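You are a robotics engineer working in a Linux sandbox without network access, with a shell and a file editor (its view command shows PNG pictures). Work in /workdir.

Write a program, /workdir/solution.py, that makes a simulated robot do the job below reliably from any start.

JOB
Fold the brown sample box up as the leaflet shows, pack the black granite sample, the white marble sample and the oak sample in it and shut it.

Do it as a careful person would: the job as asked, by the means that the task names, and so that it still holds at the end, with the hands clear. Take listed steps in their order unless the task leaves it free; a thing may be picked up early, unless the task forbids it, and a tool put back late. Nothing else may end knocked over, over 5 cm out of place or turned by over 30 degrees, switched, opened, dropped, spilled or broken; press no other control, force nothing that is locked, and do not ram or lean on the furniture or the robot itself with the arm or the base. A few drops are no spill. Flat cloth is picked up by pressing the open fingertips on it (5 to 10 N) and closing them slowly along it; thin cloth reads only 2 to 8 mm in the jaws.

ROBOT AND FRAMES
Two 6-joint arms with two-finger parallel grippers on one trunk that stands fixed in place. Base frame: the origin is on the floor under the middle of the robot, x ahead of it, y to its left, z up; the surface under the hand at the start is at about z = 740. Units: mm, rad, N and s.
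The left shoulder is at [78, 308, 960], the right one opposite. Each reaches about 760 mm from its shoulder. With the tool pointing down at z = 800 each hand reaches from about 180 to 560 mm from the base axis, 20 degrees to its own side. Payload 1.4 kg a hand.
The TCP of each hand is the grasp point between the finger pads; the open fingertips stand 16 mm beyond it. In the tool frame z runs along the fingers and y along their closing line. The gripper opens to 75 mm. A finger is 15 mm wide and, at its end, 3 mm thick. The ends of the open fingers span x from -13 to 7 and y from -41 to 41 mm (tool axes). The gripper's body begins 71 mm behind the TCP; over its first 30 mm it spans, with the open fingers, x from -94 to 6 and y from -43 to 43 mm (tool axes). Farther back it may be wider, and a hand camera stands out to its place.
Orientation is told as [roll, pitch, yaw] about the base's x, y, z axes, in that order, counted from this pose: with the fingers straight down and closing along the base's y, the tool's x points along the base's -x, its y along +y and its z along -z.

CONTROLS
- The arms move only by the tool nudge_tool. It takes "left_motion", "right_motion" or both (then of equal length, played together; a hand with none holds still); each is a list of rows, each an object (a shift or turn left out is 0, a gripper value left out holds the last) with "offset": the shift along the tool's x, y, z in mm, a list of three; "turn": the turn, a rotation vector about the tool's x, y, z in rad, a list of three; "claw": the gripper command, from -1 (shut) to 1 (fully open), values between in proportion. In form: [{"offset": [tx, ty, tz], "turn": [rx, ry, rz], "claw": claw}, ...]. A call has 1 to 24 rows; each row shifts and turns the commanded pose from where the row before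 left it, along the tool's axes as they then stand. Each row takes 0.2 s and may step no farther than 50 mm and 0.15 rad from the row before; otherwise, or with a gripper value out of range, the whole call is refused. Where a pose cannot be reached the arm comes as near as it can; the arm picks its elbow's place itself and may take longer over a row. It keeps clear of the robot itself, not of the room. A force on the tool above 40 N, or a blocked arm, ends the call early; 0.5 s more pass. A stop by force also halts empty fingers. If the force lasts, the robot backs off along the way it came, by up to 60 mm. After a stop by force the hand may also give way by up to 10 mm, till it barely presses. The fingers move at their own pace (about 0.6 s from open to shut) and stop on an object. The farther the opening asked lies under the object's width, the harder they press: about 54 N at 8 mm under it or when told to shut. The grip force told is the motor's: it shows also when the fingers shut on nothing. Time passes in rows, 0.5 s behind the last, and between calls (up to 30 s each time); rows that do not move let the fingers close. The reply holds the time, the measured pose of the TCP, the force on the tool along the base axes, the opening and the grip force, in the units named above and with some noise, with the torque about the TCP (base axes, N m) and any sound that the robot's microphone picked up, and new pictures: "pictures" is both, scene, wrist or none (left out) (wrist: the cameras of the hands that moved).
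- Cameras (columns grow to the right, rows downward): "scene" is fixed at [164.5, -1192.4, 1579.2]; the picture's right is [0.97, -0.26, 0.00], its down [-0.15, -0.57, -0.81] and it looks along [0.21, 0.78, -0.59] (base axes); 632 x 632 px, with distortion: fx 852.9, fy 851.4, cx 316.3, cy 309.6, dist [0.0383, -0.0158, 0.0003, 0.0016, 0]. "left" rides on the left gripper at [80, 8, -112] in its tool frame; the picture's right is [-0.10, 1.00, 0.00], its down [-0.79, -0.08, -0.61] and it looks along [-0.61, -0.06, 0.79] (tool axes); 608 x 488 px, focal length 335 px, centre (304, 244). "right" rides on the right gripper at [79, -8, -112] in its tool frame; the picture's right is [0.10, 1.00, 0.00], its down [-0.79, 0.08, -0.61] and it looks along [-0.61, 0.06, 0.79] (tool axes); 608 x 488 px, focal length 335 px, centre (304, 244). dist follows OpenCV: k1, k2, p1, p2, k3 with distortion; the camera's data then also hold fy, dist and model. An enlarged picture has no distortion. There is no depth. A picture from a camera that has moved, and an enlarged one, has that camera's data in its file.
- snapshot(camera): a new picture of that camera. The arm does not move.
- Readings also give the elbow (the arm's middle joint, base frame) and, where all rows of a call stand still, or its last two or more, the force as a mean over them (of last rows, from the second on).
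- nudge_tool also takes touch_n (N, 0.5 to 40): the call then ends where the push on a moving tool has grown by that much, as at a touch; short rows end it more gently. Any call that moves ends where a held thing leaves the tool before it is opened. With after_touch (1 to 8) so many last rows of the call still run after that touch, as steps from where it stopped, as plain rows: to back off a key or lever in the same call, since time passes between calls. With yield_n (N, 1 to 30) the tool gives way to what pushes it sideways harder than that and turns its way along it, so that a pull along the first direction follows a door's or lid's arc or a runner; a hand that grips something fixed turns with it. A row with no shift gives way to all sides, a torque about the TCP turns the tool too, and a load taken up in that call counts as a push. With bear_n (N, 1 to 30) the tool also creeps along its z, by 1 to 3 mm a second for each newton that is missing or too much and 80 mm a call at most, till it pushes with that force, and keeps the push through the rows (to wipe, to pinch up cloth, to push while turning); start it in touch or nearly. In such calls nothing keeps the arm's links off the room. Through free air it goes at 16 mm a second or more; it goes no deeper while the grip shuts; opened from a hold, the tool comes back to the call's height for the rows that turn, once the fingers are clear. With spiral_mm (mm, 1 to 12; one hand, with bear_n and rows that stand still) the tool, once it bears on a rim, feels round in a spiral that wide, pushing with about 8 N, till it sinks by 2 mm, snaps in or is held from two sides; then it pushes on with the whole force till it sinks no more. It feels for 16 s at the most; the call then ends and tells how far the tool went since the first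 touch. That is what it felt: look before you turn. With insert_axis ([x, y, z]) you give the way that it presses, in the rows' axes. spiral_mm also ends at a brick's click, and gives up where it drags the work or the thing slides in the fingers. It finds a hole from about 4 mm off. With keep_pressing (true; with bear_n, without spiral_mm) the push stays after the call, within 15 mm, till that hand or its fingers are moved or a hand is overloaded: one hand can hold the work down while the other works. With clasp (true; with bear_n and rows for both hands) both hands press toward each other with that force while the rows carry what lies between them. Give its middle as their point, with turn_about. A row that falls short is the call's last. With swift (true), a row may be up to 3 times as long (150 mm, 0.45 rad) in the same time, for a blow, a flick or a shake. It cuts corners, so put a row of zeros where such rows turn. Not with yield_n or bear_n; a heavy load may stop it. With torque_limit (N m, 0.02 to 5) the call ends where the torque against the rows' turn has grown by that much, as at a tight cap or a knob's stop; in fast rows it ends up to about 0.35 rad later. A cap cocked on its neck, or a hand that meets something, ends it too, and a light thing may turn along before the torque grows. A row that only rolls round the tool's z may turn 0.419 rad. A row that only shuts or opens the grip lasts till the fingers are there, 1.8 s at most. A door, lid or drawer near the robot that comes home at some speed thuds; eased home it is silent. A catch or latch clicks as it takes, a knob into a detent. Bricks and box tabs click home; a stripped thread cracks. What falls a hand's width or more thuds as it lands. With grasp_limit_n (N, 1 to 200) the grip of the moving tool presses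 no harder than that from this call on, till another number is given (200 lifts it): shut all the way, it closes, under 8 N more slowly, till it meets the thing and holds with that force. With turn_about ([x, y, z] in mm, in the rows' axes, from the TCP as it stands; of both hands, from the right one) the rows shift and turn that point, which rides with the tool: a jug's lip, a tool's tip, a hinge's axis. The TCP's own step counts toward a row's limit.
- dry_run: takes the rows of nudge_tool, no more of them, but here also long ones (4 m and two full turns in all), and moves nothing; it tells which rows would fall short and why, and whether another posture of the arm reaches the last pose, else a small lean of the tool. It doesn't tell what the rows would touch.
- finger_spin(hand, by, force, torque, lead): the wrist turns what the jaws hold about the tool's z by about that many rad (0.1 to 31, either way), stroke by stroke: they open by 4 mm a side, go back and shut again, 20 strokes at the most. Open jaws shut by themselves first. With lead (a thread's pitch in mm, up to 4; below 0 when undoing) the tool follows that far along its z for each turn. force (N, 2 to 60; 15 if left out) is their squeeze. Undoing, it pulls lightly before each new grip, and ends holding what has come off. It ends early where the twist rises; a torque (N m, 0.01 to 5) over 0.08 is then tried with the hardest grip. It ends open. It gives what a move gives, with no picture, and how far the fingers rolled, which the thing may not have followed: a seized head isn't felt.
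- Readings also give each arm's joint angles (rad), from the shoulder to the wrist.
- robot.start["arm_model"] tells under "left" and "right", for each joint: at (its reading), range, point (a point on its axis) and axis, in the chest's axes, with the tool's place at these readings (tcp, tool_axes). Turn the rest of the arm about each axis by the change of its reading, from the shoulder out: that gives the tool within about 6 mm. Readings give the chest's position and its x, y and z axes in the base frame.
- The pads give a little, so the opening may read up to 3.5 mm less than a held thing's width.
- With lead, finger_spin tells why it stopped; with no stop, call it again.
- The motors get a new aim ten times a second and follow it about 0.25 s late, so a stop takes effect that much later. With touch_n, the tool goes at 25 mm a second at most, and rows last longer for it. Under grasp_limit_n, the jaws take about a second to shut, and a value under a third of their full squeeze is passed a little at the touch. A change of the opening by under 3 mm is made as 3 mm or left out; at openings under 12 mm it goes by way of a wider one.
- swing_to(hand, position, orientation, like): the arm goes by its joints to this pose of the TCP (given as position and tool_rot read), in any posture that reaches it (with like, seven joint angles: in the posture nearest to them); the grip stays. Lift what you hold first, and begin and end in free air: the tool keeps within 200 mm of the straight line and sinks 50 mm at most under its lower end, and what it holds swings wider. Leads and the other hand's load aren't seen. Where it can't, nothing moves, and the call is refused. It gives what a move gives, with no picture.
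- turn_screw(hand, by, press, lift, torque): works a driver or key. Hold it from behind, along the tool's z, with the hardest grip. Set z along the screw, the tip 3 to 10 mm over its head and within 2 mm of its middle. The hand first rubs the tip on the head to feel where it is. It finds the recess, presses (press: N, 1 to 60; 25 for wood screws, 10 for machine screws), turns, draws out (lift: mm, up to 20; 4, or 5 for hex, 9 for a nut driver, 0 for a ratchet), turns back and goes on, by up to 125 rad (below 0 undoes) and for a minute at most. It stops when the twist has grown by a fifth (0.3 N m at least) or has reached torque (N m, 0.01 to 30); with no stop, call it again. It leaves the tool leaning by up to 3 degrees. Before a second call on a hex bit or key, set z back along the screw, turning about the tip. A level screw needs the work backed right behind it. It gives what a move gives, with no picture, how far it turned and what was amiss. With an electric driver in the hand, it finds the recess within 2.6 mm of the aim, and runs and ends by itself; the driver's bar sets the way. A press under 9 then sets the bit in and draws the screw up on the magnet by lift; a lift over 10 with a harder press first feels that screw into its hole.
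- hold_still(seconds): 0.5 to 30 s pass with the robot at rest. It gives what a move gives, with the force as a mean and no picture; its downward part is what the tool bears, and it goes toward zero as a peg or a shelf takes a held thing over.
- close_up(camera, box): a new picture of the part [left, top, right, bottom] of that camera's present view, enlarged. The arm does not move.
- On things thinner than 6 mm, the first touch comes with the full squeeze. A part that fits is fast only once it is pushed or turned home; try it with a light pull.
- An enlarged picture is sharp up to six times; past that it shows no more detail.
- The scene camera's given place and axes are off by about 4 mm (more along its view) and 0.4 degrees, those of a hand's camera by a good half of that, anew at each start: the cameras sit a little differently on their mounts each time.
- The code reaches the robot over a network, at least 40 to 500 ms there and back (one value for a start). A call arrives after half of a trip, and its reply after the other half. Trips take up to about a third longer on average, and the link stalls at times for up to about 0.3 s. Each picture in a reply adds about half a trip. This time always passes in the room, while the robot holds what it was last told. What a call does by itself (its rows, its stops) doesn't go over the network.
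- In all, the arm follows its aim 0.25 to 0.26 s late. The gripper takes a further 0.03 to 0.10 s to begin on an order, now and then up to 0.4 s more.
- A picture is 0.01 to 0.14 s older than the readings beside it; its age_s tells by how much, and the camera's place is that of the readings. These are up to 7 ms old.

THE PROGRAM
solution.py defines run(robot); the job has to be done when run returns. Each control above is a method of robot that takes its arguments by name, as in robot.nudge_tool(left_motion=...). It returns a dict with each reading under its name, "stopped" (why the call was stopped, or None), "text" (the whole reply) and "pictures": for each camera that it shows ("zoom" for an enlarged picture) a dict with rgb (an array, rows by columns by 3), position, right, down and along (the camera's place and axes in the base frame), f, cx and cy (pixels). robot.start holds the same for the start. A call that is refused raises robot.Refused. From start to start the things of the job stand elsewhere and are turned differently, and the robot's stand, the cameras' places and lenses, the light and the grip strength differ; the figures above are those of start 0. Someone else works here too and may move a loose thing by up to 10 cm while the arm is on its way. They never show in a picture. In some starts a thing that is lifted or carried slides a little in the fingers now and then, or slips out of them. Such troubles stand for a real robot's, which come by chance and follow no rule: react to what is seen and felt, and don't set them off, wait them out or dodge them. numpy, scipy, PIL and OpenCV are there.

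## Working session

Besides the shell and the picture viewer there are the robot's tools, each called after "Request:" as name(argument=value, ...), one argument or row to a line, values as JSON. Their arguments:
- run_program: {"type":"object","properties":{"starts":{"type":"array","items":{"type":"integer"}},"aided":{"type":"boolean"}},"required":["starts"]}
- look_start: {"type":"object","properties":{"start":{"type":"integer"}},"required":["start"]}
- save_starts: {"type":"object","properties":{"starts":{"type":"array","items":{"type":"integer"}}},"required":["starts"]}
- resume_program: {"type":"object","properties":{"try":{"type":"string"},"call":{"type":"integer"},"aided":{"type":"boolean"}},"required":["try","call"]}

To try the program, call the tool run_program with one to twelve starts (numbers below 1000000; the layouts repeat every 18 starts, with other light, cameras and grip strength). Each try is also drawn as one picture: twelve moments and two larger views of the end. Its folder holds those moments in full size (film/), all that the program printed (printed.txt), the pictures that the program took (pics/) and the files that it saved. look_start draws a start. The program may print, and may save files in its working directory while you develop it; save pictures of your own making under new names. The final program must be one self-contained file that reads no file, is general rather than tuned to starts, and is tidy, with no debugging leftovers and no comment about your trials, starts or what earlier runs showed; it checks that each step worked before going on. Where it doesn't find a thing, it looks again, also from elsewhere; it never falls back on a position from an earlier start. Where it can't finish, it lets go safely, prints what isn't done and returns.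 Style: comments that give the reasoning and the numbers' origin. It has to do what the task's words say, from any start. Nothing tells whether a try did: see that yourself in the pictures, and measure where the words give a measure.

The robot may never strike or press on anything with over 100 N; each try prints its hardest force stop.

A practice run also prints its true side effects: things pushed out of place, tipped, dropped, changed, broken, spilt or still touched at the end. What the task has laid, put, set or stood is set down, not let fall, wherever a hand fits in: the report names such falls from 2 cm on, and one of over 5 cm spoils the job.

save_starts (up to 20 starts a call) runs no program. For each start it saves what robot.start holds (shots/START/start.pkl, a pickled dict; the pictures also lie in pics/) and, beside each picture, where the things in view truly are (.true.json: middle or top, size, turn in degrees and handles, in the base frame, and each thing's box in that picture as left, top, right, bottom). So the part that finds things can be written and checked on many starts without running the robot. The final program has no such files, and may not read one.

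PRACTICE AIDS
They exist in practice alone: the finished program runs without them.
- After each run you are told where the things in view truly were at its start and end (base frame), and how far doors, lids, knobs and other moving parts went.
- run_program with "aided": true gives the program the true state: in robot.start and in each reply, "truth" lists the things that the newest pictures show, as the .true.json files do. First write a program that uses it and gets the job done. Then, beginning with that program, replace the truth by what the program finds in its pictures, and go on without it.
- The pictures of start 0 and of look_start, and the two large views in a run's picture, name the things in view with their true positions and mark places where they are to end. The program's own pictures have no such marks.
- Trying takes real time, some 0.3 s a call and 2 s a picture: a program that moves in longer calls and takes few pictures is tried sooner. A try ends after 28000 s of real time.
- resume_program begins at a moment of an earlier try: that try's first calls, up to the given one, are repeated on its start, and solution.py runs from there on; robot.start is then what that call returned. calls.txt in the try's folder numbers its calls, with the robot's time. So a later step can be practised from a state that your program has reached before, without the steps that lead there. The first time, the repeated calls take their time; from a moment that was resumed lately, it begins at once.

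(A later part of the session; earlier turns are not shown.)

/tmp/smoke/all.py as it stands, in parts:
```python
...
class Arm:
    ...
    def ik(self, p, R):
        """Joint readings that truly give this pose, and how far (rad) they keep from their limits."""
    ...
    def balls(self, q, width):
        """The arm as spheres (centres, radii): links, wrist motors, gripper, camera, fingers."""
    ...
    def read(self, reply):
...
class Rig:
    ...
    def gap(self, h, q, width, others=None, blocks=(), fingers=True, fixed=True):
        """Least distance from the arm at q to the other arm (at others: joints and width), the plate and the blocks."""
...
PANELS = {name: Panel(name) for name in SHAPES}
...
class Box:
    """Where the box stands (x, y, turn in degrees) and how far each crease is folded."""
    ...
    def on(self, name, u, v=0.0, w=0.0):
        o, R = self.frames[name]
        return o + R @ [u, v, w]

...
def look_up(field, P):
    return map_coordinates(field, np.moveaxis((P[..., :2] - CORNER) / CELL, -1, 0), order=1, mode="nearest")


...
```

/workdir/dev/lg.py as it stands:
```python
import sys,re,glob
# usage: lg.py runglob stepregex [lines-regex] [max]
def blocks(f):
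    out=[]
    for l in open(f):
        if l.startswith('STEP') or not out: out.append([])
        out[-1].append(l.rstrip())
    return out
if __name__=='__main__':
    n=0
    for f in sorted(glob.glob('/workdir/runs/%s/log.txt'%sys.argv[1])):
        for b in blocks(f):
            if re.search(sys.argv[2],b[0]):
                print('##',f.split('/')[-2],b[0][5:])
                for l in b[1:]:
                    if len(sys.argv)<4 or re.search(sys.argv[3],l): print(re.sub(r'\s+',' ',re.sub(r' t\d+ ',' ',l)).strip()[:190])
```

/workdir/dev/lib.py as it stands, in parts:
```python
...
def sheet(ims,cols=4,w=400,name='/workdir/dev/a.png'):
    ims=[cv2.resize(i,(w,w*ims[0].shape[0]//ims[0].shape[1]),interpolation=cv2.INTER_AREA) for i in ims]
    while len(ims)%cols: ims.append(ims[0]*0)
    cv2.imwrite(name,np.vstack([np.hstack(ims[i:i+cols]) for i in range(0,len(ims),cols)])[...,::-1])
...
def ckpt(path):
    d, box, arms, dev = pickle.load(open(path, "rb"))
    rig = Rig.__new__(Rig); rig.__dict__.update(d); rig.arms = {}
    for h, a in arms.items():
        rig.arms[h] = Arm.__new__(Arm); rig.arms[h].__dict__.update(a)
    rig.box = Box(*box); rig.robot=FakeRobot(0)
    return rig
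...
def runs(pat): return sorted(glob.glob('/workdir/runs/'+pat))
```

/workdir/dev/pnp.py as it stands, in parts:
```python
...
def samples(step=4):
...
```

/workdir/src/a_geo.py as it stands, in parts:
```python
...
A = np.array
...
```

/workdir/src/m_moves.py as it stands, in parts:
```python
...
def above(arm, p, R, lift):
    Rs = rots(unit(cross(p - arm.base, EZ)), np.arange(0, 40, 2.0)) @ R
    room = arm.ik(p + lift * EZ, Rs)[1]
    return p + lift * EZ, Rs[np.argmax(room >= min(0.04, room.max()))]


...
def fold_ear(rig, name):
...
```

```bash
cd /workdir && python3 dev/lg.py '073_start4[259]' 'front wall' | cut -c1-150 | head -190
```

```text
## 073_start42 front wall call 297 t554
site [ 369.8 -195.1 13.2] [ 369.8 -195.1 13.2] [10, 10] [0, 9, 0]
stance left 45
299 r(0,-66,71.9) e(0,0,-1) w59.5 g0 F3 box(-4,-0,-0)^0
301 l(108,403,77.6) e(108,215,8) w0.0 g39 F3 box(-4,-0,-0)^0
302 l(-0,190,68.2) e(-0,2,-2) w0.0 g38 F3 box(-4,-0,-0)^0
glance l [-3.7 0.7 0.2] 0.98
304 r(4,-68,8.7) e(1,-0,-1) w59.5 g0 F3
305 r(3,-68,1.3) e(-0,-1,2) w59.5 g0 F4
306 r(4,-69,0.8) e(1,-1,1) w59.5 g0 F17
307 l(1,195,4.8) e(1,3,-2) w0.0 g38 F4
308 l(2,105,70.9) e(2,30,47) w56.0 g0 F3 front65 top39 inner10 fs77 ffe82
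309 l(4,53,53.3) e(4,-22,29) w29.3 g0 F9 front93 top62 inner19 fs82 ffe112 ns82 nfe112
310 l(1,61,41.5) e(1,-6,-6) w51.5 g1 F6 front90 top81 inner20 fs89 ffe97 ns89 nfe97
311 l(-11,75,8.0) e(-11,7,-28) w48.6 g1 F6 front88 top97 inner57 fs90 ffe90 ns90 nfe90
312 l(16,66,5.1) e(-44,-4,-6) w30.6 g4 F10 top96 ns92
313 l(16,65,7.8) e(-44,-5,4) w28.2 g3 F4 inner60 SLIP
314 l(16,67,4.5) e(-44,-3,1) w28.2 g3 F26 r(5,-70,0.2) e(1,-1,0) w59.5 g0 F19
315 l(15,71,-1.8) e(-45,1,-5) w28.3 g4 F33
316 l(17,68,-0.4) e(-43,-2,-3) w36.5 g0 F34 inner51
317 l(31,64,13.6) e(-29,-6,6) w36.0 g4 F0 top91 inner54 ns89
318 l(48,70,16.0) e(-12,-9,8) w21.0 g23 F3 inner68
319 l(48,69,15.1) e(-12,-9,11) w20.8 g23 F23
320 l(47,73,8.9) e(-13,-5,6) w20.6 g22 F31 inner69
321 l(47,73,8.5) e(-13,-5,5) w19.5 g47 F30 top88 inner74
322 l(47,72,8.2) e(-13,-5,5) w21.8 g11 F31 top94 inner66
323 l(49,69,15.7) e(-11,-9,8) w21.6 g11 F2
324 l(49,69,16.0) e(-11,-9,8) w20.3 g21 F2 top89 inner72
325 l(49,69,15.0) e(-11,-9,11) w20.3 g26 F22
326 l(47,73,8.6) e(-13,-5,6) w20.2 g26 F31
327 l(47,73,7.8) e(-13,-4,5) w19.4 g48 F30 top87 inner75
328 l(46,73,7.3) e(-14,-5,4) w20.2 g42 F30 front90 top88 inner73
329 l(49,69,15.3) e(-11,-9,7) w21.4 g14 F0 top92 inner68
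330 l(49,70,15.2) e(-11,-9,7) w20.5 g22 F2 top88 inner73
331 l(49,70,14.0) e(-11,-8,10) w20.3 g22 F22
332 l(48,72,8.4) e(-12,-5,5) w20.3 g22 F31
333 l(47,73,7.6) e(-13,-5,4) w19.4 g48 F31 top87 inner75
334 l(47,73,6.9) e(-13,-5,4) w20.2 g43 F31 inner73
335 l(49,69,15.0) e(-11,-9,7) w21.3 g14 F1 top91 inner69
336 l(49,69,15.0) e(-11,-9,7) w20.3 g23 F2 top88 inner73
337 l(49,70,14.2) e(-11,-8,10) w20.3 g23 F23
338 l(48,73,7.7) e(-12,-5,5) w20.3 g22 F30
339 l(47,73,7.5) e(-13,-5,4) w19.4 g48 F31 top86 inner76
340 l(47,73,6.7) e(-13,-5,4) w20.2 g42 F31 top88 inner74
341 l(49,69,14.4) e(-11,-9,6) w21.6 g12 F2 top92 inner69
342 l(49,69,14.5) e(-11,-9,6) w20.5 g24 F2 top88 inner73
343 l(49,69,14.0) e(-11,-9,10) w20.3 g23 F23
344 l(48,73,7.6) e(-12,-5,4) w20.3 g22 F30 box(3,-3,-1)^0
345 l(48,73,7.4) e(-12,-5,4) w19.4 g48 F30 top86 inner76 box(3,-3,-1)^0
346 l(47,72,6.9) e(-13,-6,4) w20.2 g42 F30 top88 inner74 box(3,-3,-1)^0
347 l(49,69,14.2) e(-11,-9,6) w21.1 g12 F1 top90 inner71 box(3,-3,-1)^0
348 l(49,69,14.3) e(-11,-9,6) w20.3 g23 F2 top88 inner74 box(3,-3,-1)^0
349 l(49,70,13.4) e(-11,-8,9) w20.2 g23 F22 box(3,-3,-1)^0
350 l(48,72,7.8) e(-12,-6,5) w20.2 g22 F29 front89 box(3,-3,-1)^0
351 l(48,72,7.7) e(-12,-6,5) w19.0 g48 F32 top87 inner76 box(3,-3,-1)^0
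352 l(48,71,7.6) e(-12,-7,4) w20.2 g41 F31 inner74 box(3,-3,-1)^0
353 l(50,64,15.0) e(-10,-14,12) w34.2 g1 F3 top89 inner56 box(3,-3,-1)^0
354 l(57,78,112.5) e(-3,-0,-8) w33.9 g0 F-3 front51 top56 inner44 fs80 ffe86 ns80 nfe86 box(3,-3,-1)^0
355 r(3,-69,70.1) e(0,-1,-5) w59.5 g0 F-3 box(3,-3,-1)^0
358 swing box(3,-3,-1)^0
360 l(36,126,117.3) e(-0,0,-3) w74.7 g0 F1 box(3,-3,-1)^0
look 361 lrl [0.91, 0.98, 0.88] [ 373.1 -198.2 12.8] front50 top49 inner55 fs78 ns77 | err [ 3.9 -1.9 0.1] top-7 inner11 ns-3 nfe10 cpu5.1
## 073_start42 front wall call 405 t768 setbacks 1
site [ 389.7 -134. -12.1] [ 369.7 -134. 12.9] [82, 4] [0, 6, 0]
choose right 10 ('near side', -30, 0, -1)
407 r(-107,30,74.9) e(2,-0,0) w39.7 g0 F2 box(-1,-4,-0)^0
glance r [-2. -2.5 -0. ] 0.9
409 r(-98,28,20.3) e(-2,-2,-1) w39.7 g0 F3
410 r(-97,31,20.1) e(-0,1,-1) w2.7 g13 F3 ns76
411 r(-95,-7,25.0) e(18,5,4) w5.4 g12 F-1 front44 top58 back-1 ns82 box(5,-12,16)^2
412 r(-102,-10,22.9) e(10,3,1) w40.5 g0 F-2 front42 top57 ns80 box(7,-11,16)^0
413 r(-107,-14,74.3) e(6,-2,-1) w40.5 g0 F-4 back-0 box(7,-11,16)^0
416 r(-83,-25,161.4) e(-2,-1,0) w75.0 g0 F-4 box(7,-11,16)^0
look 417 rr [0.94, 0.96] [ 390.8 -146.5 4. ] ns80 | err [-1.5 1.9 0.3] front8 top-7 inner11 nfe8 cpu0.4
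## 073_start42 front wall call 417 t788 setbacks 1
stance left 430
419 r(-51,-33,114.2) e(-51,33,41) w60.0 g0 F-1
420 r(-1,-65,72.3) e(-1,1,-1) w60.0 g0 F1
422 l(81,448,79.5) e(81,260,9) w0.0 g40 F3
423 l(1,190,68.2) e(1,2,-2) w0.0 g40 F3
glance l [ 2.9 1.7 -0.2] 0.95
425 r(-2,-66,9.1) e(0,2,-1) w60.0 g0 F3 box(-2,-3,-0)^0
426 r(-2,-68,1.3) e(0,-1,2) w60.0 g0 F3 box(-2,-3,-0)^0
427 r(-1,-69,0.8) e(1,-1,1) w60.0 g0 F18 box(-2,-3,-0)^0
428 l(13,187,19.1) e(14,-7,13) w0.0 g40 F7 box(-2,-3,-0)^0
429 l(-4,74,34.8) e(-4,-1,11) w56.2 g1 F7 front72 top62 inner46 fs85 ffe118 ns85 nfe118 box(-2,-3,-0)^0
430 l(3,62,36.3) e(3,-13,12) w50.2 g0 F4 front81 fs92 ffe130 ns92 nfe131 box(-2,-3,-0)^0 SLIP
431 l(5,68,45.4) e(5,-7,21) w30.6 g7 F9 r(-1,-68,0.3) e(1,-0,0) w59.8 g0 F22 front85 top33 inner76 ffe126 nfe130 box(-2,-3,-0)^0
432 l(-5,97,19.2) e(-5,30,-20) w51.4 g1 F4 front20 top55 inner45 fs80 ffe87 ns80 nfe91 box(-2,-3,-0)^0
433 l(38,109,13.2) e(-22,39,2) w31.0 g0 F18 front14 top61 ns92 nfe94 box(0,-6,-1)^0
434 l(37,107,14.7) e(-23,37,3) w28.6 g3 F27 front16 top69 box(0,-6,-1)^0
435 l(35,109,9.6) e(-25,39,-2) w28.5 g3 F35 box(0,-6,-1)^0
436 l(36,106,10.1) e(-24,37,-1) w35.4 g0 F36 top63 box(0,-6,-1)^0
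437 l(44,102,19.4) e(-16,32,3) w37.0 g2 F3 front18 top65 inner47 ns80 nfe91 box(0,-6,-2)^0
438 l(45,115,10.8) e(-15,37,-5) w14.1 g27 F3 front0 top69 inner44 ns84 nfe53 box(1,-6,-2)^0
439 l(45,114,9.2) e(-15,36,-3) w14.1 g26 F24 box(1,-6,-2)^0
440 l(44,115,4.5) e(-16,38,-7) w14.1 g26 F32 box(1,-6,-2)^0
441 l(44,115,4.5) e(-16,38,-7) w14.1 g53 F31 box(1,-6,-2)^0
442 l(45,113,3.0) e(-15,35,-8) w22.7 g3 F31 top55 inner60 ns88 box(1,-6,-2)^0
443 l(48,112,9.8) e(-12,34,-6) w22.2 g2 F1 top62 inner55 ns87 nfe59 box(1,-7,-2)^0
444 l(46,115,10.3) e(-14,37,-6) w12.6 g21 F2 top64 inner47 ns85 nfe50 box(1,-7,-1)^0
445 l(46,115,9.6) e(-14,37,-2) w12.6 g20 F23 box(1,-7,-1)^0
446 l(45,116,4.8) e(-15,38,-6) w12.6 g21 F31 box(1,-7,-1)^0
447 l(45,116,4.8) e(-15,38,-6) w12.5 g26 F31 box(1,-7,-1)^0
448 l(46,112,5.4) e(-14,34,-6) w23.0 g3 F32 top52 inner59 nfe49 box(1,-7,-1)^0
449 l(48,112,10.2) e(-12,34,-6) w22.7 g2 F-0 top59 inner55 nfe55 box(1,-7,-1)^0
450 l(47,116,11.1) e(-13,38,-5) w11.0 g26 F4 top63 inner46 ns84 nfe49 box(1,-8,-0)^0
451 l(46,115,10.0) e(-14,38,-2) w11.0 g26 F24 box(1,-8,-0)^0
452 l(45,117,5.6) e(-15,39,-6) w11.0 g26 F32 box(1,-8,-0)^0
453 l(44,117,5.2) e(-16,39,-6) w11.2 g17 F32 top62 inner47 box(1,-8,-0)^0
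454 l(46,113,5.7) e(-14,35,-6) w22.7 g4 F30 top48 inner61 ns85 nfe47 box(1,-8,-0)^0
455 l(48,111,10.9) e(-12,33,-5) w22.6 g2 F1 top56 inner56 nfe52 box(1,-8,-0)^0
456 l(48,115,12.4) e(-12,37,-4) w11.4 g21 F3 top60 inner50 nfe50 box(1,-8,-0)^0
457 l(48,115,11.5) e(-12,37,-1) w11.0 g22 F24 top58 inner52 nfe49 box(1,-8,-0)^0
458 l(46,116,7.6) e(-14,38,-4) w11.0 g22 F31 top56 inner54 box(2,-8,-0)^0
459 l(46,116,7.1) e(-14,38,-4) w11.0 g23 F32 box(2,-8,-0)^0
460 l(47,112,7.2) e(-13,34,-4) w22.6 g3 F30 top44 inner65 nfe46 box(2,-8,-0)^0
461 l(49,111,12.0) e(-11,33,-4) w22.2 g2 F0 top55 inner57 nfe53 box(2,-8,-0)^0
462 l(48,115,13.2) e(-12,37,-3) w10.9 g22 F3 top60 inner50 ns84 nfe50 box(2,-9,-0)^0
463 l(48,115,12.1) e(-12,37,0) w10.6 g28 F23 top57 inner52 box(2,-9,-0)^0
464 l(47,116,7.6) e(-13,38,-4) w10.6 g27 F32 top51 inner58 ns85 nfe48 box(2,-9,-0)^0
465 l(47,116,7.3) e(-13,39,-4) w10.4 g27 F32 box(2,-9,-0)^0
466 l(48,112,7.6) e(-12,34,-4) w23.0 g3 F30 top40 inner69 nfe46 box(2,-9,-0)^0
467 l(50,110,13.0) e(-10,32,-3) w22.7 g2 F2 top54 inner57 nfe54 box(2,-9,-0)^0
468 l(46,118,14.3) e(-14,40,-2) w3.8 g31 F4 top57 inner42 ns79 nfe41 box(4,-12,3)^0
469 l(45,119,11.3) e(-15,41,-1) w3.8 g27 F24 top34 inner66 nfe40 box(4,-12,3)^0
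470 l(44,120,7.5) e(-16,43,-4) w3.8 g27 F31 top22 inner79 nfe38 box(4,-12,3)^0
471 l(44,118,6.0) e(-16,40,-5) w10.6 g4 F31 top14 inner86 nfe37 box(4,-12,3)^0
472 l(45,113,5.8) e(-15,35,-5) w22.1 g3 F31 top3 inner95 ns81 nfe35 box(4,-12,3)^0
473 l(48,108,11.3) e(-12,30,0) w34.6 g4 F4 top21 inner76 ns79 nfe40 box(4,-12,3)^0
474 l(59,85,116.5) e(-1,2,-3) w33.9 g0 F-3 front23 top30 inner53 nfe60 box(4,-12,3)^0
475 r(-1,-72,70.1) e(2,-4,-5) w60.0 g0 F-4 box(4,-12,3)^0
478 swing box(4,-12,3)^0
480 l(-19,92,149.7) e(-2,-1,-0) w74.9 g0 F-2 box(4,-12,3)^0
483 l(-62,117,204.0) e(1,1,-0) w74.9 g0 F3 box(4,-12,3)^0
look 484 lrll [0.92, 0.96, 0.99, 0.98] [ 400.4 -156.2 6.8] front30 top-40 inner121 fs77 ns76 | err [2.1 0.1 0.1] front7 top-71 inner68 fs-3 nfe36 cpu1
## 073_start45 front wall call 308 t532
stance left 45
310 r(0,-49,94.2) e(0,17,21) w59.8 g0 F0
311 r(-2,-66,71.8) e(-2,0,-1) w59.8 g0 F-1
313 l(49,188,66.2) e(-1,-0,-4) w0.0 g44 F3
glance l [-2.7 0. 0.1] 0.99
315 r(2,-66,9.1) e(-0,1,-1) w59.8 g0 F3
316 r(2,-67,2.0) e(-0,-1,3) w59.5 g0 F6
317 r(3,-66,1.7) e(0,0,1) w59.5 g0 F19
318 l(45,191,10.7) e(-5,-1,4) w0.0 g44 F8
319 l(51,107,63.6) e(1,32,39) w56.0 g0 F2 front70 top34 inner8 fs81 ffe85
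320 l(53,61,48.7) e(3,-14,24) w28.7 g0 F11 front92 top61 inner25 fs84 ffe109 ns84 nfe109
321 l(55,69,34.4) e(5,3,-8) w50.8 g0 F8 front91 top69 inner50 fs87 ffe94 ns87 nfe94
322 l(51,76,9.4) e(1,5,-19) w43.8 g1 F8 front88 top96 inner58 fs90 ffe90 ns90 nfe90
323 l(-50,65,13.1) e(10,-5,2) w30.1 g1 F6 inner54 box(-3,-3,2)^0
324 l(-50,65,12.8) e(10,-5,1) w28.0 g5 F19 inner57 box(-3,-3,2)^0
325 l(-51,66,10.4) e(9,-4,-1) w28.0 g5 F28 box(-3,-3,2)^0
326 l(-52,67,11.0) e(8,-3,-0) w36.8 g0 F29 front91 inner54 ffe91 nfe92 box(-3,-3,2)^0
327 l(-52,63,17.3) e(8,-7,1) w37.1 g1 F-1 front88 top95 inner48 ffe90 nfe90 box(-3,-3,2)^0
328 l(-52,70,16.2) e(8,-8,0) w21.3 g22 F0 inner65 box(-3,-3,2)^0
329 l(-53,68,14.5) e(7,-10,3) w20.6 g21 F19 top92 inner68 box(-3,-3,2)^0
330 l(-54,69,11.2) e(6,-9,0) w20.6 g22 F29 box(-3,-3,2)^0
331 l(-54,69,10.7) e(6,-9,-0) w18.9 g48 F28 top88 inner75 box(-3,-3,2)^0
332 l(-55,70,11.3) e(5,-7,0) w22.0 g0 F28 box(-3,-3,2)^0
333 l(-52,70,18.2) e(8,-8,2) w22.4 g2 F-0 inner71 box(-3,-3,2)^0
334 l(-52,71,18.2) e(8,-7,2) w18.5 g22 F-0 top86 inner78 ns89 box(-3,-3,2)^0
335 l(-53,69,16.5) e(7,-9,5) w17.8 g22 F19 top84 inner81 fs89 box(-3,-3,2)^0
336 l(-54,71,14.7) e(6,-7,4) w17.8 g21 F28 box(-3,-3,2)^0
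337 l(-54,71,14.6) e(6,-7,4) w16.1 g57 F29 top81 inner86 box(-3,-3,2)^0
338 l(-55,73,14.0) e(5,-5,3) w22.0 g0 F29 box(-3,-3,2)^0
339 l(-52,73,18.4) e(8,-5,2) w22.0 g1 F-1 box(-3,-3,2)^0
340 l(-52,72,19.0) e(8,-6,3) w15.4 g21 F-1 top78 inner91 box(-3,-3,2)^0
341 l(-52,72,16.7) e(8,-6,5) w15.0 g23 F21 inner92 box(-3,-3,2)^0
342 l(-53,72,15.1) e(7,-5,4) w15.0 g22 F28 box(-3,-3,2)^0
343 l(-53,74,14.5) e(7,-4,3) w12.6 g28 F30 front89 top72 inner102 box(-3,-3,2)^0
344 l(-53,77,14.4) e(7,-1,3) w22.0 g0 F29 top70 inner103 ffe91 nfe91 box(-3,-3,2)^0
345 l(-53,78,18.9) e(8,-0,3) w22.4 g1 F-1 top71 inner102 ffe90 nfe90 box(-3,-3,2)^0
346 l(-52,76,18.6) e(8,-2,2) w9.1 g21 F0 inner109
347 l(-51,75,16.5) e(9,-3,5) w9.1 g21 F21
348 l(-52,76,14.0) e(8,-2,3) w9.1 g22 F28 top80 inner100 ! heard: click, click
349 l(-51,78,15.5) e(9,0,4) w33.9 g0 F-1 top91 inner88
350 l(-52,79,113.2) e(8,1,-7) w33.9 g0 F-3
351 r(3,-67,73.7) e(0,0,-1) w59.8 g0 F-4
355 r(-6,-37,154.9) e(-2,0,-1) w74.5 g0 F0
look 356 lrr [0.95, 0.92, 0.99] [ 295.2 -117. 5.1] | err [1.7 1.2 0.2] top-3 inner3 cpu0.9
## 073_start49 front wall call 309 t511
stance left 48
311 r(18,-53,111.2) e(-12,13,38) w59.6 g0 F3
312 r(29,-65,71.7) e(-1,1,-1) w59.6 g0 F1
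314 l(-3,192,71.1) e(-3,4,1) w0.0 g38 F2
glance l [-0. 1.7 -0.3] 0.98
316 r(29,-67,8.5) e(-1,0,-2) w59.6 g0 F2
317 r(30,-67,1.5) e(-0,0,2) w59.6 g0 F3
318 r(30,-67,1.3) e(1,-0,1) w59.6 g0 F16
```

```bash
cd /workdir && cat dev/rolls.py; python3 dev/rolls.py '073_start[345][13678]' 12 | cut -c1-140 | head -120
```

```text
import sys,re,glob
sys.path.insert(0,'/workdir/dev'); from lg import blocks
for f in sorted(glob.glob('/workdir/runs/%s/log.txt'%sys.argv[1])):
    ang={}
    for b in blocks(f):
        roll=b[0].startswith('STEP front wall') and any('stance' in l for l in b); seq=[]; k=-99
        a0=dict(ang)
        for l in b:
            if 'glance' in l: k=0
            if l.startswith('     '):
                k+=1; new=re.findall(r' ([a-z]{2,})(-?\d+)(?= |$)',l)
                for n,v in new: ang[n]=int(v)
                x=re.search(r'\((.*?)\) e\((.*?)\) w([\d.]+)',l)
                if x and 4<=k<=int(sys.argv[2]): seq.append('(%s)%s'%(x[1],'/'.join(str(ang.get(n,0)) for n in ('front','top','inner'))))
        if roll: print(f.split('start')[1].split('/')[0],b[0].split()[4],' '.join('%s%d'%(n,a0.get(n,0)) for n in ('top','inner','fs','ns','ffe','nfe')),*seq,'n%d'%k,'CLICK'*('click' in ''.join(b)))
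36 335 top11 inner0 fs82 ns80 ffe78 nfe89 (-0,194,7.7)0/11/0 (3,107,66.2)71/28/9 (6,59,55.8)95/59/15 (4,59,52.7)92/56/33 (-11,70,11.3)88/87/
38 300 top13 inner0 fs83 ns80 ffe88 nfe90 (48,193,5.1)0/13/0 (49,108,69.6)68/34/8 (51,66,41.5)91/40/72 (51,70,37.9)91/36/80 (51,71,35.1)91/3
38 365 top73 inner106 fs88 ns88 ffe90 nfe90 (46,193,5.5)90/73/106 (53,79,30.4)90/72/107 (50,82,19.3)90/72/107 (-60,71,19.5)90/72/107 (-61,69
41 330 top8 inner-1 fs84 ns80 ffe81 nfe88 (50,192,5.6)0/8/-1 (51,103,71.8)0/10/1 (50,82,19.7)0/10/1 (-67,74,18.6)0/10/1 (-73,79,15.6)0/10/1 
41 418 top10 inner1 fs84 ns80 ffe87 nfe87 (48,195,4.3)0/10/1 (51,93,61.7)80/36/6 (50,65,45.4)91/49/52 (50,67,35.0)91/45/74 (52,68,17.3)89/47
47 291 top6 inner-1 fs83 ns83 ffe80 nfe92 (48,192,4.2)0/6/-1 (51,102,70.5)0/7/0 (50,81,20.1)0/7/0 (-68,73,20.3)0/7/0 (-74,75,16.8)0/7/0 (-74
47 345 top7 inner0 fs83 ns83 ffe86 nfe88 (49,194,6.1)0/7/0 (48,109,66.5)57/47/12 (48,65,43.6)91/47/60 (48,70,36.1)91/52/69 (48,76,14.1)88/57
48 286 top8 inner-1 fs83 ns82 ffe87 nfe90 (49,191,6.3)0/8/-1 (52,106,67.7)0/10/1 (52,81,21.9)0/10/1 (-68,74,18.9)0/10/1 (-72,77,16.9)0/10/1 
48 328 top10 inner1 fs83 ns82 ffe87 nfe83 (49,193,6.2)0/10/1 (48,107,67.8)60/46/11 (49,66,41.4)90/44/68 (50,71,36.0)90/46/76 (51,74,31.7)90/
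53 350 top15 inner0 fs85 ns82 ffe81 nfe89 (-1,193,5.3)0/15/0 (0,107,68.5)68/34/9 (1,64,44.4)91/43/64 (1,69,38.8)91/48/68 (1,74,18.7)88/51/97
```

```bash
cd /workdir && python3 dev/lg.py '073_start50' 'STEP (upright near|top)' | cut -c1-150 | head -70
```

```text
## 073_start50 upright near side call 286 t496
choose left 0 ('near side', -30, 0, 1)
288 r(-50,-295,161.8) e(4,1,2) w59.7 g0 F1
290 l(-121,28,93.2) e(-10,-2,19) w39.8 g0 F2
291 l(-113,32,71.4) e(-2,1,-2) w39.8 g0 F2
glance l [-1.6 0.6 -0. ] 0.91
293 l(-99,32,18.7) e(-3,2,-2) w39.8 g0 F3 box(2,-3,-0)^0
294 l(-97,29,18.8) e(-0,-1,-2) w2.7 g14 F3 ns75
295 l(-88,29,22.3) e(1,-1,1) w2.7 g15 F2 ns91 box(5,-3,1)^1
296 l(-90,29,22.4) e(-1,-0,1) w39.8 g0 F1 ns82 box(5,-3,1)^0
297 l(-88,29,74.1) e(1,-1,-1) w39.8 g0 F-4 box(5,-3,1)^0
300 l(-56,73,179.9) e(1,4,-1) w74.5 g0 F-3 box(5,-3,1)^0
303 l(-87,13,159.3) e(-1,-2,0) w74.5 g0 F2 box(5,-3,1)^0
306 l(-163,9,201.5) e(-3,-1,-4) w74.5 g0 F2 box(5,-3,1)^0
309 r(-88,-153,194.3) e(0,-1,1) w74.9 g0 F2 box(5,-3,1)^0
look 310 llllr [0.85, 0.99, 0.99, 0.98, 0.99] [ 392.8 -105.8 -12.6] ns80 | err [ 0.7 1.6 -0. ] fs-3 nfe3 cpu6.4
## 073_start50 top call 310 t536
site [ 392.8 -105.8 -12.6] [ 372.8 -105.8 14.9] [14, 0] [2, 0, 9]
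choose right 8 ('near side', -30, 0, -1)
312 l(-228,447,159.2) e(-2,0,-1) w74.5 g0 F2
314 r(-107,25,73.0) e(-2,-4,-2) w39.8 g0 F1
glance r [-2.1 1.1 -0.2] 0.99
316 r(-98,27,20.3) e(-3,-3,-1) w39.8 g0 F1
317 r(-96,29,20.0) e(-1,-1,-1) w2.7 g14 F3 ns80
318 r(-111,-22,21.9) e(0,-2,0) w2.7 g11 F-3 ns92 box(-16,-13,26)^0
319 r(-111,-22,21.9) e(0,-2,0) w39.8 g0 F-2 ns82 box(-16,-13,26)^0
320 r(-109,-19,77.0) e(2,1,2) w39.8 g0 F-3 box(-16,-13,26)^0
323 r(-101,-30,165.2) e(-2,-1,3) w74.9 g0 F0 box(-16,-13,26)^0
look 324 rr [0.98, 0.97] [ 371.2 -109. 13.9] ns80 | err [-0.9 4.4 0.5] fs-3 ns-3 nfe3 cpu0.5
## 073_start50 top call 324 t563
choose right 13 [ 15. -5. 1. -44.]
326 r(-60,78,123.3) e(-45,-73,50) w74.9 g0 F-1 box(-0,-4,-0)^0
327 r(-19,152,74.7) e(-4,1,1) w74.9 g0 F0 box(-0,-4,-0)^0
glance r [ 3. -1.8 0.1] 0.98
329 r(-19,153,10.0) e(-4,2,1) w74.9 g0 F3
330 r(-16,152,2.9) e(-1,1,5) w74.9 g0 F6
331 r(-16,155,2.4) e(0,3,1) w62.8 g12 F22 box(-4,2,-1)^0
332 r(-19,147,20.0) e(-3,2,-4) w46.8 g12 F18 top34 inner14 ffe84
333 r(-13,171,4.9) e(4,10,3) w74.5 g0 F4 top12 inner0 ffe79
334 r(-14,163,72.8) e(2,2,-2) w74.5 g0 F-3
337 r(-92,140,212.9) e(1,-1,3) w74.5 g0 F3
look 338 rr [0.98, 0.98] [ 373.4 -110.2 13.9] top14 | err [1.2 3.2 0.5] fs-3 ffe5 ns-3 nfe3 cpu0.4
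```

```bash
cd /workdir && cat dev/lib.py; cat dev/g4.py | head -60; python3 dev/lg.py '073_start43' 'near back ear' 'stance|site|dry|FAILED' | cut -c1-190 | awk '!/dry/ || (c++%8==0)' | head -40; grep -h -E 'choose|stance' runs/073*/log.txt | awk '{print $1,$3}' | sort -k2 -n | awk '$2>55' | tr '\n' ';'
```

```text
import glob,os,sys
os.makedirs('/tmp/smoke',exist_ok=True); os.chdir('/tmp/smoke')
_src=''.join(open(f).read() for f in sorted(glob.glob('/workdir/src/[a-%s]_*.py'%globals().get('UPTO','w'))))
open('/tmp/smoke/all.py','w').write(_src)
exec(compile(_src,'/tmp/smoke/all.py','exec'))
import json,time,pickle
np.set_printoptions(precision=1, suppress=True, linewidth=200)
ABBR = {n: "".join(w[0] for w in n.split()) if " " in n else n for n in PANELS}
def brief(d, lim=1.5): return " ".join("%s%.0f" % (ABBR[k], v) for k, v in d.items() if abs(v) > lim)
class FakeRobot:
    class Refused(Exception): pass
    def __init__(s,n): s.start=pickle.load(open(f'/workdir/shots/{n%36}/start.pkl','rb'))
def make_views(rig,raw):
    out=[]
    for d in raw:
        v=View.__new__(View); v.__dict__.update(d); v.rgb=cv2.imdecode(d['png'],1); v.arm,v.mate=rig.arms[d['h']],rig.arms[other(d['h'])]; v.place(); out.append(v)
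    return out
def start_truth(n): return {t['name']:t for m in (n%18,n%18+18) for f in glob.glob(f'/workdir/shots/{m}/pics/*.true.json') for t in json.load(open(f))['things']}
def overlay(v,box):
    im=v.rgb.copy(); im[v.open==0]=im[v.open==0]//2+A([0,0,60],np.uint8)
    e=Edges(v,box); s=e.support()
    for uv,k,ok,b in zip(e.uv,s,e.seen,e.backed):
        if (ok or k<0) and np.abs(uv).max()<2000: cv2.circle(im,((uv-.5)*8).astype(int),12,((0,0,255) if b else (0,255,0)) if k>0 else (255,0,0),-1,cv2.LINE_AA,3)
    return im
def sheet(ims,cols=4,w=400,name='/workdir/dev/a.png'):
    ims=[cv2.resize(i,(w,w*ims[0].shape[0]//ims[0].shape[1]),interpolation=cv2.INTER_AREA) for i in ims]
    while len(ims)%cols: ims.append(ims[0]*0)
    cv2.imwrite(name,np.vstack([np.hstack(ims[i:i+cols]) for i in range(0,len(ims),cols)])[...,::-1])
def surveys():
    for f in sorted(glob.glob('/workdir/runs/06[57]*/views.pkl')):
        n=int(f.split('start')[1].split('/')[0]); raw,pose=pickle.load(open(f,'rb')); cal,p=pickle.load(open(f.replace('views','cal'),'rb'))
        rig=Rig(FakeRobot(n))
        for h in HANDS: rig.arms[h].cal,rig.arms[h].cast=cal[h]
        yield n,rig,make_views(rig,raw),Box(p)
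def ckpt(path):
    d, box, arms, dev = pickle.load(open(path, "rb"))
    rig = Rig.__new__(Rig); rig.__dict__.update(d); rig.arms = {}
    for h, a in arms.items():
        rig.arms[h] = Arm.__new__(Arm); rig.arms[h].__dict__.update(a)
    rig.box = Box(*box); rig.robot=FakeRobot(0)
    return rig
def kept(path):
    d=pickle.load(open(path,'rb')); c=sorted(glob.glob(os.path.dirname(path)+'/c*.pkl'))
    rig=ckpt(c[0]) if c else Rig(FakeRobot(int(path.split('start')[1].split('/')[0])))
    for h in HANDS: rig.arms[h].cal,rig.arms[h].cast=d['cal'][h]
    return rig,make_views(rig,d['views']),d
def runs(pat): return sorted(glob.glob('/workdir/runs/'+pat))
exec(open('/workdir/dev/lib.py').read())
from collections import Counter
data=pickle.load(open('/workdir/runs/066_start32/guard.pkl','rb'))
rig=Rig(FakeRobot(32))
names=['up']*6+['fore']*7+['w0','w1','w2']+['g']*3+['rail']*9+['cam']*4+['fin']*14
def parse(t):
    m=re.findall(r'\(row (\d+): ([^;)]*)',t)
    return min((int(a),b) for a,b in m) if m else (None,'ok')
if __name__=='__main__':
    print(Counter((len(w),parse(t)[1]) for w,t in data))
    for why in ('body','itself'):
        G=[]
        for w,t in data[:450]:
            k,r=parse(t); h=list(w)[0]
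            if why in r and k>4: G.append((rig.gap(h,w[h][k],75,()),h,w[h][k]))
        if not G: continue
        G.sort(key=lambda g:-g[0]); print(why,len(G),np.percentile([g[0] for g in G],[0,10,50,75,90,100]))
        for g,h,q in G[:24:2]:
            C,r=rig.arms[h].balls(q,75); k=13+(C[13:,0]-r[13:]).argmin(); print(round(float(g)),h[0],np.degrees(q).round(),names[k],C[k].round())
    G=[]
    for w,t in data[450:]:
        k,r=parse(t)
        if 'other' in r:
            C,r=rig.arms['left'].balls(w['left'][k],75); Co,ro=rig.arms['right'].balls(w['right'][k],75); d=np.linalg.norm(C[:,None]-Co,axis=2)-r[:,None]-ro
            i,j=np.unravel_index(d.argmin(),d.shape); G.append((round(d.min()-20),k,names[i],names[j]))
    G.sort(reverse=True); print(len(G),np.percentile([g[0] for g in G],[0,10,50,75,90,100]),G[:25])
## 073_start43 near back ear call 213 t392
site [ 350.7 -218.8 -18.4] [ 350.7 -218.8 -18.4] [24, 24] [0, 122, 2]
stance right 28
! dry right hand would fall short: row 6 (row 6: the arm would meet the robot's body; short by 5.0 mm and 0.017 rad; no clear posture reaches the last pose
! dry right hand would fall short: row 10 (row 10: the arm would meet the robot's body; short by 5.0 mm and 0.017 rad; no clear posture reaches the last pos
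FAILED Failed('no free way for the right arm') ['do_step', 'fold_ear', 'reach', 'move_to', 'travel']
## 073_start43 near back ear call 236 t411 setbacks 1
site [ 350.2 -218.2 -18.5] [ 350.2 -218.2 -18.5] [23, 23] [0, 121, 4]
stance right 23
! dry right hand would fall short: row 9 (row 9: the arm would meet the robot's body; short by 20.0 mm and 0.105 rad; no clear posture reaches the last pose
! dry right hand would fall short: row 11, 12 (row 11: the arm would meet the robot's body; short by 10.0 mm and 0.052 rad; no clear posture reaches the las
FAILED Failed('no free way for the right arm') ['do_step', 'fold_ear', 'reach', 'move_to', 'travel']
## 073_start43 near back ear call 258 t426 setbacks 2
site [ 348.4 -217.2 -18.4] [ 348.4 -217.2 -18.4] [23, 23] [0, 119, 7]
stance right 34
! dry right hand would fall short: row 9 (row 9: the arm would meet the robot's body; short by 25.0 mm and 0.07 rad; no clear posture reaches the last pose
FAILED Failed('no free way for the right arm') ['do_step', 'fold_ear', 'reach', 'move_to', 'travel']
## 073_start43 near back ear call 280 t439 setbacks 3
site [ 348.9 -218.3 -18.3] [ 348.9 -218.3 -18.3] [24, 24] [0, 120, 5]
stance right 33
! dry right hand would fall short: row 8, 9 (row 8: the arm would meet the robot's body; short by 9.0 mm and 0.07 rad; no clear posture reaches the last pos
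! dry right hand would fall short: row 8, 9, 10 (row 8: the arm would meet the robot's body; short by 4.0 mm and 0.035 rad; no clear posture reaches the las
FAILED Failed('no free way for the right arm') ['do_step', 'fold_ear', 'reach', 'move_to', 'travel']
## 073_start43 near back ear call 302 t452 setbacks 4
site [ 347.9 -219. -18.4] [ 347.9 -219. -18.4] [26, 26] [0, 121, 6]
stance right 29
! dry right hand would fall short: row 10 (row 10: the arm would meet the robot's body; short by 14.0 mm and 0.105 rad; no clear posture reaches the last po
! dry right hand would fall short: row 16 (row 16: the arm would meet the robot's body; short by 18.0 mm and 0.052 rad; no clear posture reaches the last po
FAILED Failed('no free way for the right arm') ['do_step', 'fold_ear', 'reach', 'move_to', 'travel']
## 073_start43 near back ear call 326 t466 setbacks 5
site [ 348.6 -218.7 -18.4] [ 348.6 -218.7 -18.4] [25, 25] [0, 121, 5]
stance right 27
! dry right hand would fall short: row 7, 8, 9, 10 (row 7: the arm would meet the robot's body; short by 9.0 mm and 0.017 rad; no clear posture reaches the
FAILED Failed('no free way for the right arm') ['do_step', 'fold_ear', 'reach', 'move_to', 'travel']
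choose 390;choose 398;choose 409;choose 410;stance 430;choose 738;choose 1484;
```

```bash
cd /workdir && cat > dev/maps.py <<'E'
exec(open('/workdir/dev/lib.py').read())
ims=[]
for pat in sys.argv[1].split(','):
    cs=runs(pat+'/c*.pkl'); rig=ckpt(cs[0]); n=int(pat.split('start')[1])
    S=0.6
    px=lambda P: np.c_[(600-P[...,1])*S,(850-P[...,0])*S].astype(np.int32)
    yy,xx=np.meshgrid(600-np.arange(int(1400*S))/S,850-np.arange(int(900*S))/S)
    P=np.stack([xx,yy],-1)
    im=np.zeros(xx.shape+(3,),np.uint8); im[look_up(rig.firm,P)>0]=(200,200,200); im[look_up(rig.clear,P)<0]=(200,80,80)
    for c,col in ((cs[0],(0,0,255)),(cs[-1],(0,150,0))):
        b=Box(ckpt(c).box.pose,ckpt(c).box.angles)
        for name,p in PANELS.items(): cv2.polylines(im,[px(A([b.on(name,*k) for k in p.outline]))],True,col,1)
    for k,s in rig.samples.items(): cv2.circle(im,px(s[None,:2])[0],10,(255,255,0),2)
    for h,a in rig.arms.items(): cv2.circle(im,px(a.base[None])[0],20,(255,0,255),2)
    for c,half,R in rig.blocks: cv2.polylines(im,[px(A([c+R@(half*[i,j,1]) for i,j in ((-1,-1),(-1,1),(1,1),(1,-1))]))],True,(0,255,255),1)
    for x in range(0,801,100): cv2.putText(im,str(x),(0,int((850-x)*S)),0,0.4,(255,255,255))
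    for y in range(-700,501,200): cv2.putText(im,str(y),(int((600-y)*S)-10,535),0,0.4,(255,255,255))
    cv2.putText(im,pat,(50,20),0,0.6,(255,255,255))
    ims.append(im)
sheet(ims,2,760)
E
python3 dev/maps.py 073_start36,073_start42,073_start43,073_start44
```

```text
(no output)
```

View /workdir/dev/a.png

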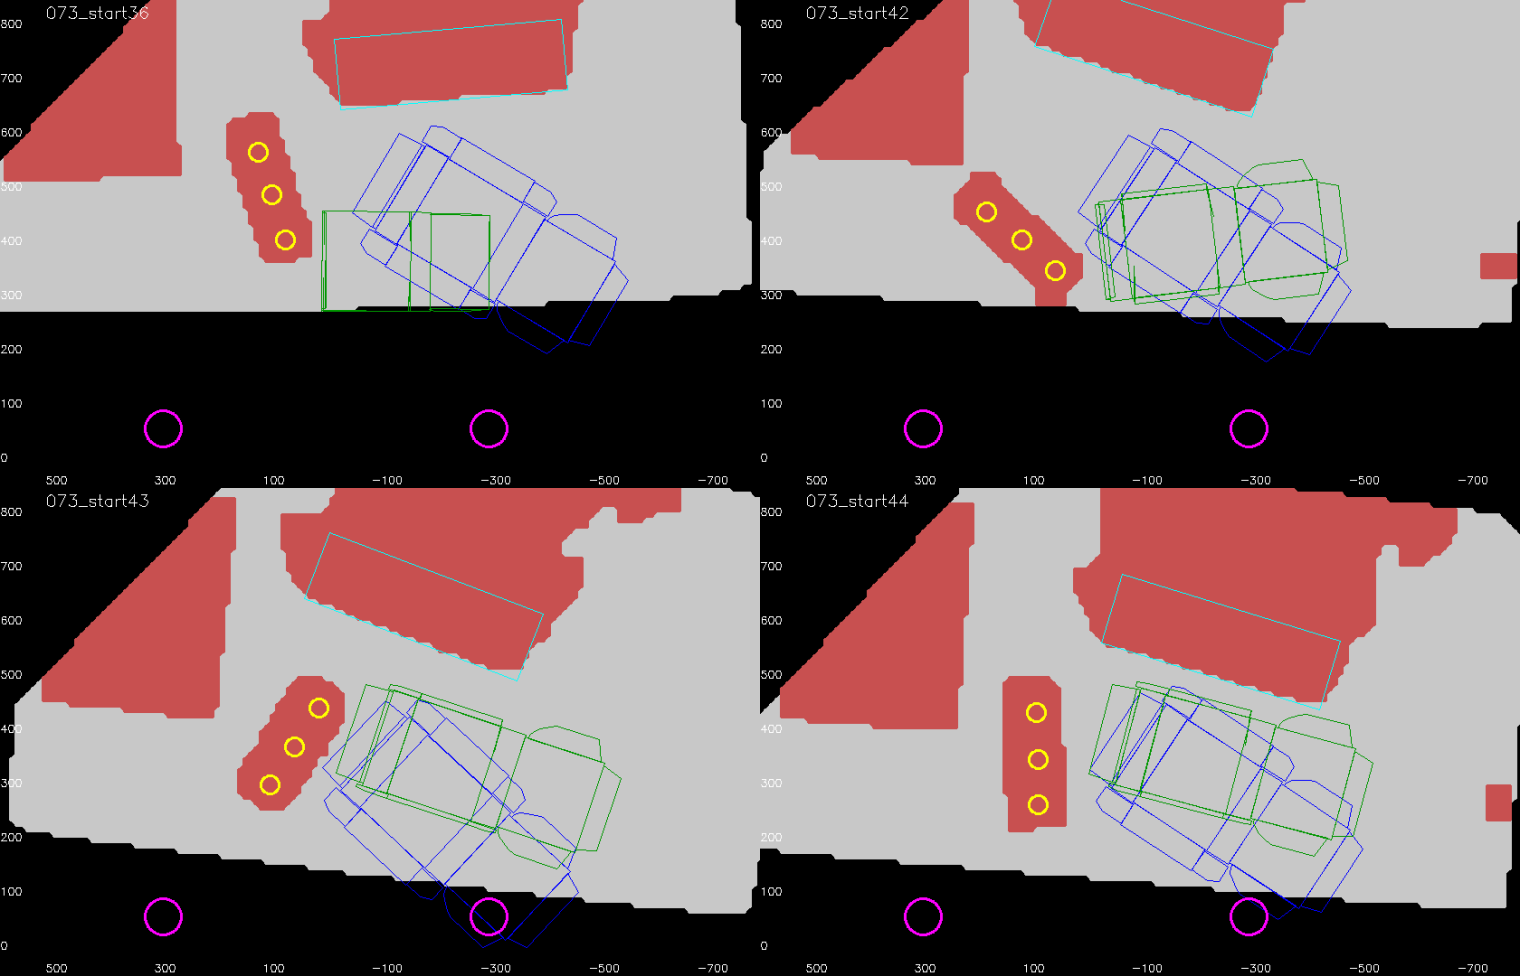

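```bash
cd /workdir && grep -h END runs/073*/log.txt | tr '\n' ';'; cat dev/map2.py; cat > dev/g5.py <<'E'
exec(open('/workdir/dev/lib.py').read())
names=['up']*6+['fore']*7+['w0','w1','w2']+['g']*3+['rail']*9+['cam']*4+['fin']*14
class Got(Exception): pass
def reach(rig,goals,blocks): raise Got(goals)
for c in ['073_start43/c0213','073_start43/c0236','073_start43/c0258','073_start43/c0280','073_start43/c0302','073_start43/c0326','073_start44/c0258','073_start44/c0284','073_start44/c0369','073_start38/c0193','073_start49/c0198']:
    rig=ckpt('/workdir/runs/'+c+'.pkl'); t=time.time()
    try: fold_ear(rig,'near back ear')
    except Got as g: goals=g.args[0]
    for h,(p,R,claw) in list(goals.items())[1:]:
        arm=rig.arms[h]; q=arm.ik(*above(arm,p,R,0))[0]
        C,r=arm.balls(q,0); d=np.linalg.norm((C-arm.base)[:,:2],axis=1)-r; ks=13+np.argsort(d[13:])[:3]
        print(c[9:],h[0],'gap %.0f'%rig.gap(h,q,0,()),np.degrees(q).round(),[(names[k],int(d[k]),(C[k]-[60,-300,0]).round().tolist()) for k in ks],'%.1fs'%(time.time()-t))
E
python3 dev/g5.py
```

```text
END real 3244 sim 1686 cpu 96;END real 2439 sim 1174 cpu 81;END real 2877 sim 1457 cpu 69;END real 2029 sim 972 cpu 56;END real 816 sim 472 cpu 31;END real 985 sim 602 cpu 37;END real 2322 sim 1146 cpu 48;END real 2236 sim 1143 cpu 66;END real 2126 sim 1078 cpu 63;END real 1931 sim 981 cpu 47;END real 1273 sim 738 cpu 62;END real 2272 sim 1121 cpu 59;exec(open('/workdir/dev/lib.py').read())
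class Got(Exception): pass
C=[]
_st,_ch=stance,choose
def stance(*a,**k): r=_st(*a,**k); C.append(r[0]); return r
def choose(*a,**k): r=_ch(*a,**k); C.append(r[0]); return r
def reach(*a,**k): raise Got
def clear_of(*a): pass
rig=Rig(FakeRobot(0))
def cost(pose,ang,f,*a):
    rig.box=Box(pose,ang); C.clear()
    try: f(rig,*a)
    except Got: return min(99,sum(C))
sides=dict.fromkeys(SIDES,78); ears=sides|dict.fromkeys(EARS,85); lat=ears|LATCHED|dict.fromkeys(WINGS,88)
ops={'ears':lambda p:max(cost(p,sides,fold_ear,e) for e in EARS),'roll':lambda p:cost(p,ears|{'top':14},roll_front),'raise':lambda p:cost(p,lat|{'flap':35},raise_lid),'shut':lambda p:cost(p,lat|{'flap':45,'back':36,'lid':10},shut_lid)}
for e in EARS: ops[ABBR[e]]=lambda p,e=e:cost(p,sides,fold_ear,e)
xs,ys,ts=[eval(a) for a in sys.argv[2:5]]
for name in sys.argv[1].split(','):
    print(name,'groups y',ys,'theta',ts)
    for x in xs: print(x,' | '.join(' '.join('%2d'%ops[name]([x,y,t]) for t in ts) for y in ys))
43/c0213 r gap 4 [-23.   4. 145.  46.  83.  65.] [('rail', 113, [124.0, -24.0, 902.0]), ('fin', 124, [132.0, -9.0, 821.0]), ('fin', 124, [136.0, -20.0, 839.0])] 0.3s
43/c0236 r gap -7 [-13.   7. 144.  53.  91.  94.] [('fin', 112, [120.0, -1.0, 819.0]), ('rail', 112, [120.0, -36.0, 905.0]), ('fin', 113, [117.0, 3.0, 808.0])] 0.3s
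43/c0258 r gap -6 [-15.   3. 146.  51.  90.  92.] [('rail', 109, [117.0, -38.0, 905.0]), ('rail', 112, [125.0, 2.0, 903.0]), ('fin', 114, [122.0, -2.0, 820.0])] 0.3s
43/c0280 r gap -5 [-11.   5. 144.  53.  93.  95.] [('rail', 113, [122.0, -32.0, 907.0]), ('fin', 113, [122.0, -1.0, 820.0]), ('fin', 114, [118.0, 2.0, 808.0])] 0.4s
43/c0302 r gap -1 [ -9.  -2. 148.  50.  94.  94.] [('rail', 109, [118.0, -31.0, 910.0]), ('rail', 110, [123.0, 9.0, 904.0]), ('fin', 118, [131.0, -9.0, 842.0])] 0.4s
43/c0326 r gap -3 [-18.   8. 143.  51.  88.  78.] [('rail', 114, [127.0, -11.0, 903.0]), ('fin', 115, [124.0, -5.0, 820.0]), ('fin', 116, [120.0, 0.0, 808.0])] 0.3s
44/c0258 r gap 16 [-13.  -9. 152.  42.  86.  82.] [('rail', 116, [129.0, 12.0, 908.0]), ('rail', 117, [127.0, -29.0, 904.0]), ('rail', 129, [126.0, -68.0, 901.0])] 0.4s
44/c0284 r gap 21 [-12.   6. 142.  52.  87.  83.] [('rail', 132, [145.0, 11.0, 910.0]), ('rail', 132, [143.0, -30.0, 905.0]), ('fin', 139, [153.0, 10.0, 845.0])] 0.4s
44/c0369 r gap 19 [-17.   6. 143.  49.  88.  71.] [('rail', 126, [139.0, -13.0, 905.0]), ('fin', 137, [146.0, 0.0, 823.0]), ('fin', 138, [151.0, -10.0, 841.0])] 0.4s
38/c0193 r gap 24 [  3. -12. 154.  38.  92.  87.] [('rail', 123, [136.0, 8.0, 901.0]), ('rail', 127, [131.0, 48.0, 901.0]), ('rail', 131, [141.0, -31.0, 900.0])] 0.7s
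49/c0198 r gap 14 [  5.  -8. 154.  36.  81.  89.] [('rail', 119, [129.0, 27.0, 893.0]), ('rail', 120, [133.0, -12.0, 887.0]), ('rail', 129, [126.0, 67.0, 899.0])] 1.0s
```

```bash
cd /workdir && for s in 44 38 49; do python3 dev/lg.py "073_start$s" 'near back ear' 'stance|dry|FAILED' | cut -c1-130 | awk '!/dry/ || (c++%12==0)' | head -14; done; grep -c dry runs/073*/log.txt
```

```text
## 073_start44 near back ear call 258 t463
stance right 22
! dry right hand would fall short: row 9 (row 9: the arm would meet the robot's body; short by 7.0 mm and 0.017 rad; no clear post
! dry right hand would fall short: row 6, 7, 8, 9, 10, 11, 12, 13, 14, 15, 16 (row 6: the arm would meet the robot's body; short b
FAILED Failed('no free way for the right arm') ['do_step', 'fold_ear', 'reach', 'move_to', 'travel']
## 073_start44 near back ear call 284 t486 setbacks 1
stance right 17
FAILED Failed('the move was cut short') ['do_step', 'fold_ear', 'reach', 'move_to', 'travel', 'play']
## 073_start44 near back ear call 295 t503 setbacks 2
stance right 16
! dry right hand would fall short: row 6, 7, 8, 9, 10 (row 6: the arm would meet the robot's body; short by 32.0 mm and 0.122 rad;
FAILED Failed('no free way for the right arm') ['do_step', 'fold_ear', 'reach', 'move_to', 'travel']
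## 073_start44 near back ear call 316 t514 setbacks 3
## 073_start44 near back ear call 331 t545 setbacks 3
## 073_start38 near back ear call 193 t352
stance right 6
FAILED Failed('the move was cut short') ['do_step', 'fold_ear', 'reach', 'move_to', 'travel', 'play']
## 073_start38 near back ear call 205 t364 setbacks 1
stance right 9
## 073_start49 near back ear call 198 t346
stance right 17
FAILED Failed('the move was cut short') ['do_step', 'fold_ear', 'reach', 'move_to', 'travel', 'play']
## 073_start49 near back ear call 212 t364 setbacks 1
stance right 20
runs/073_start36/log.txt:2
runs/073_start38/log.txt:0
runs/073_start41/log.txt:3
runs/073_start42/log.txt:0
runs/073_start43/log.txt:78
runs/073_start44/log.txt:78
runs/073_start45/log.txt:0
runs/073_start47/log.txt:0
runs/073_start48/log.txt:0
runs/073_start49/log.txt:0
runs/073_start50/log.txt:52
runs/073_start53/log.txt:0
```

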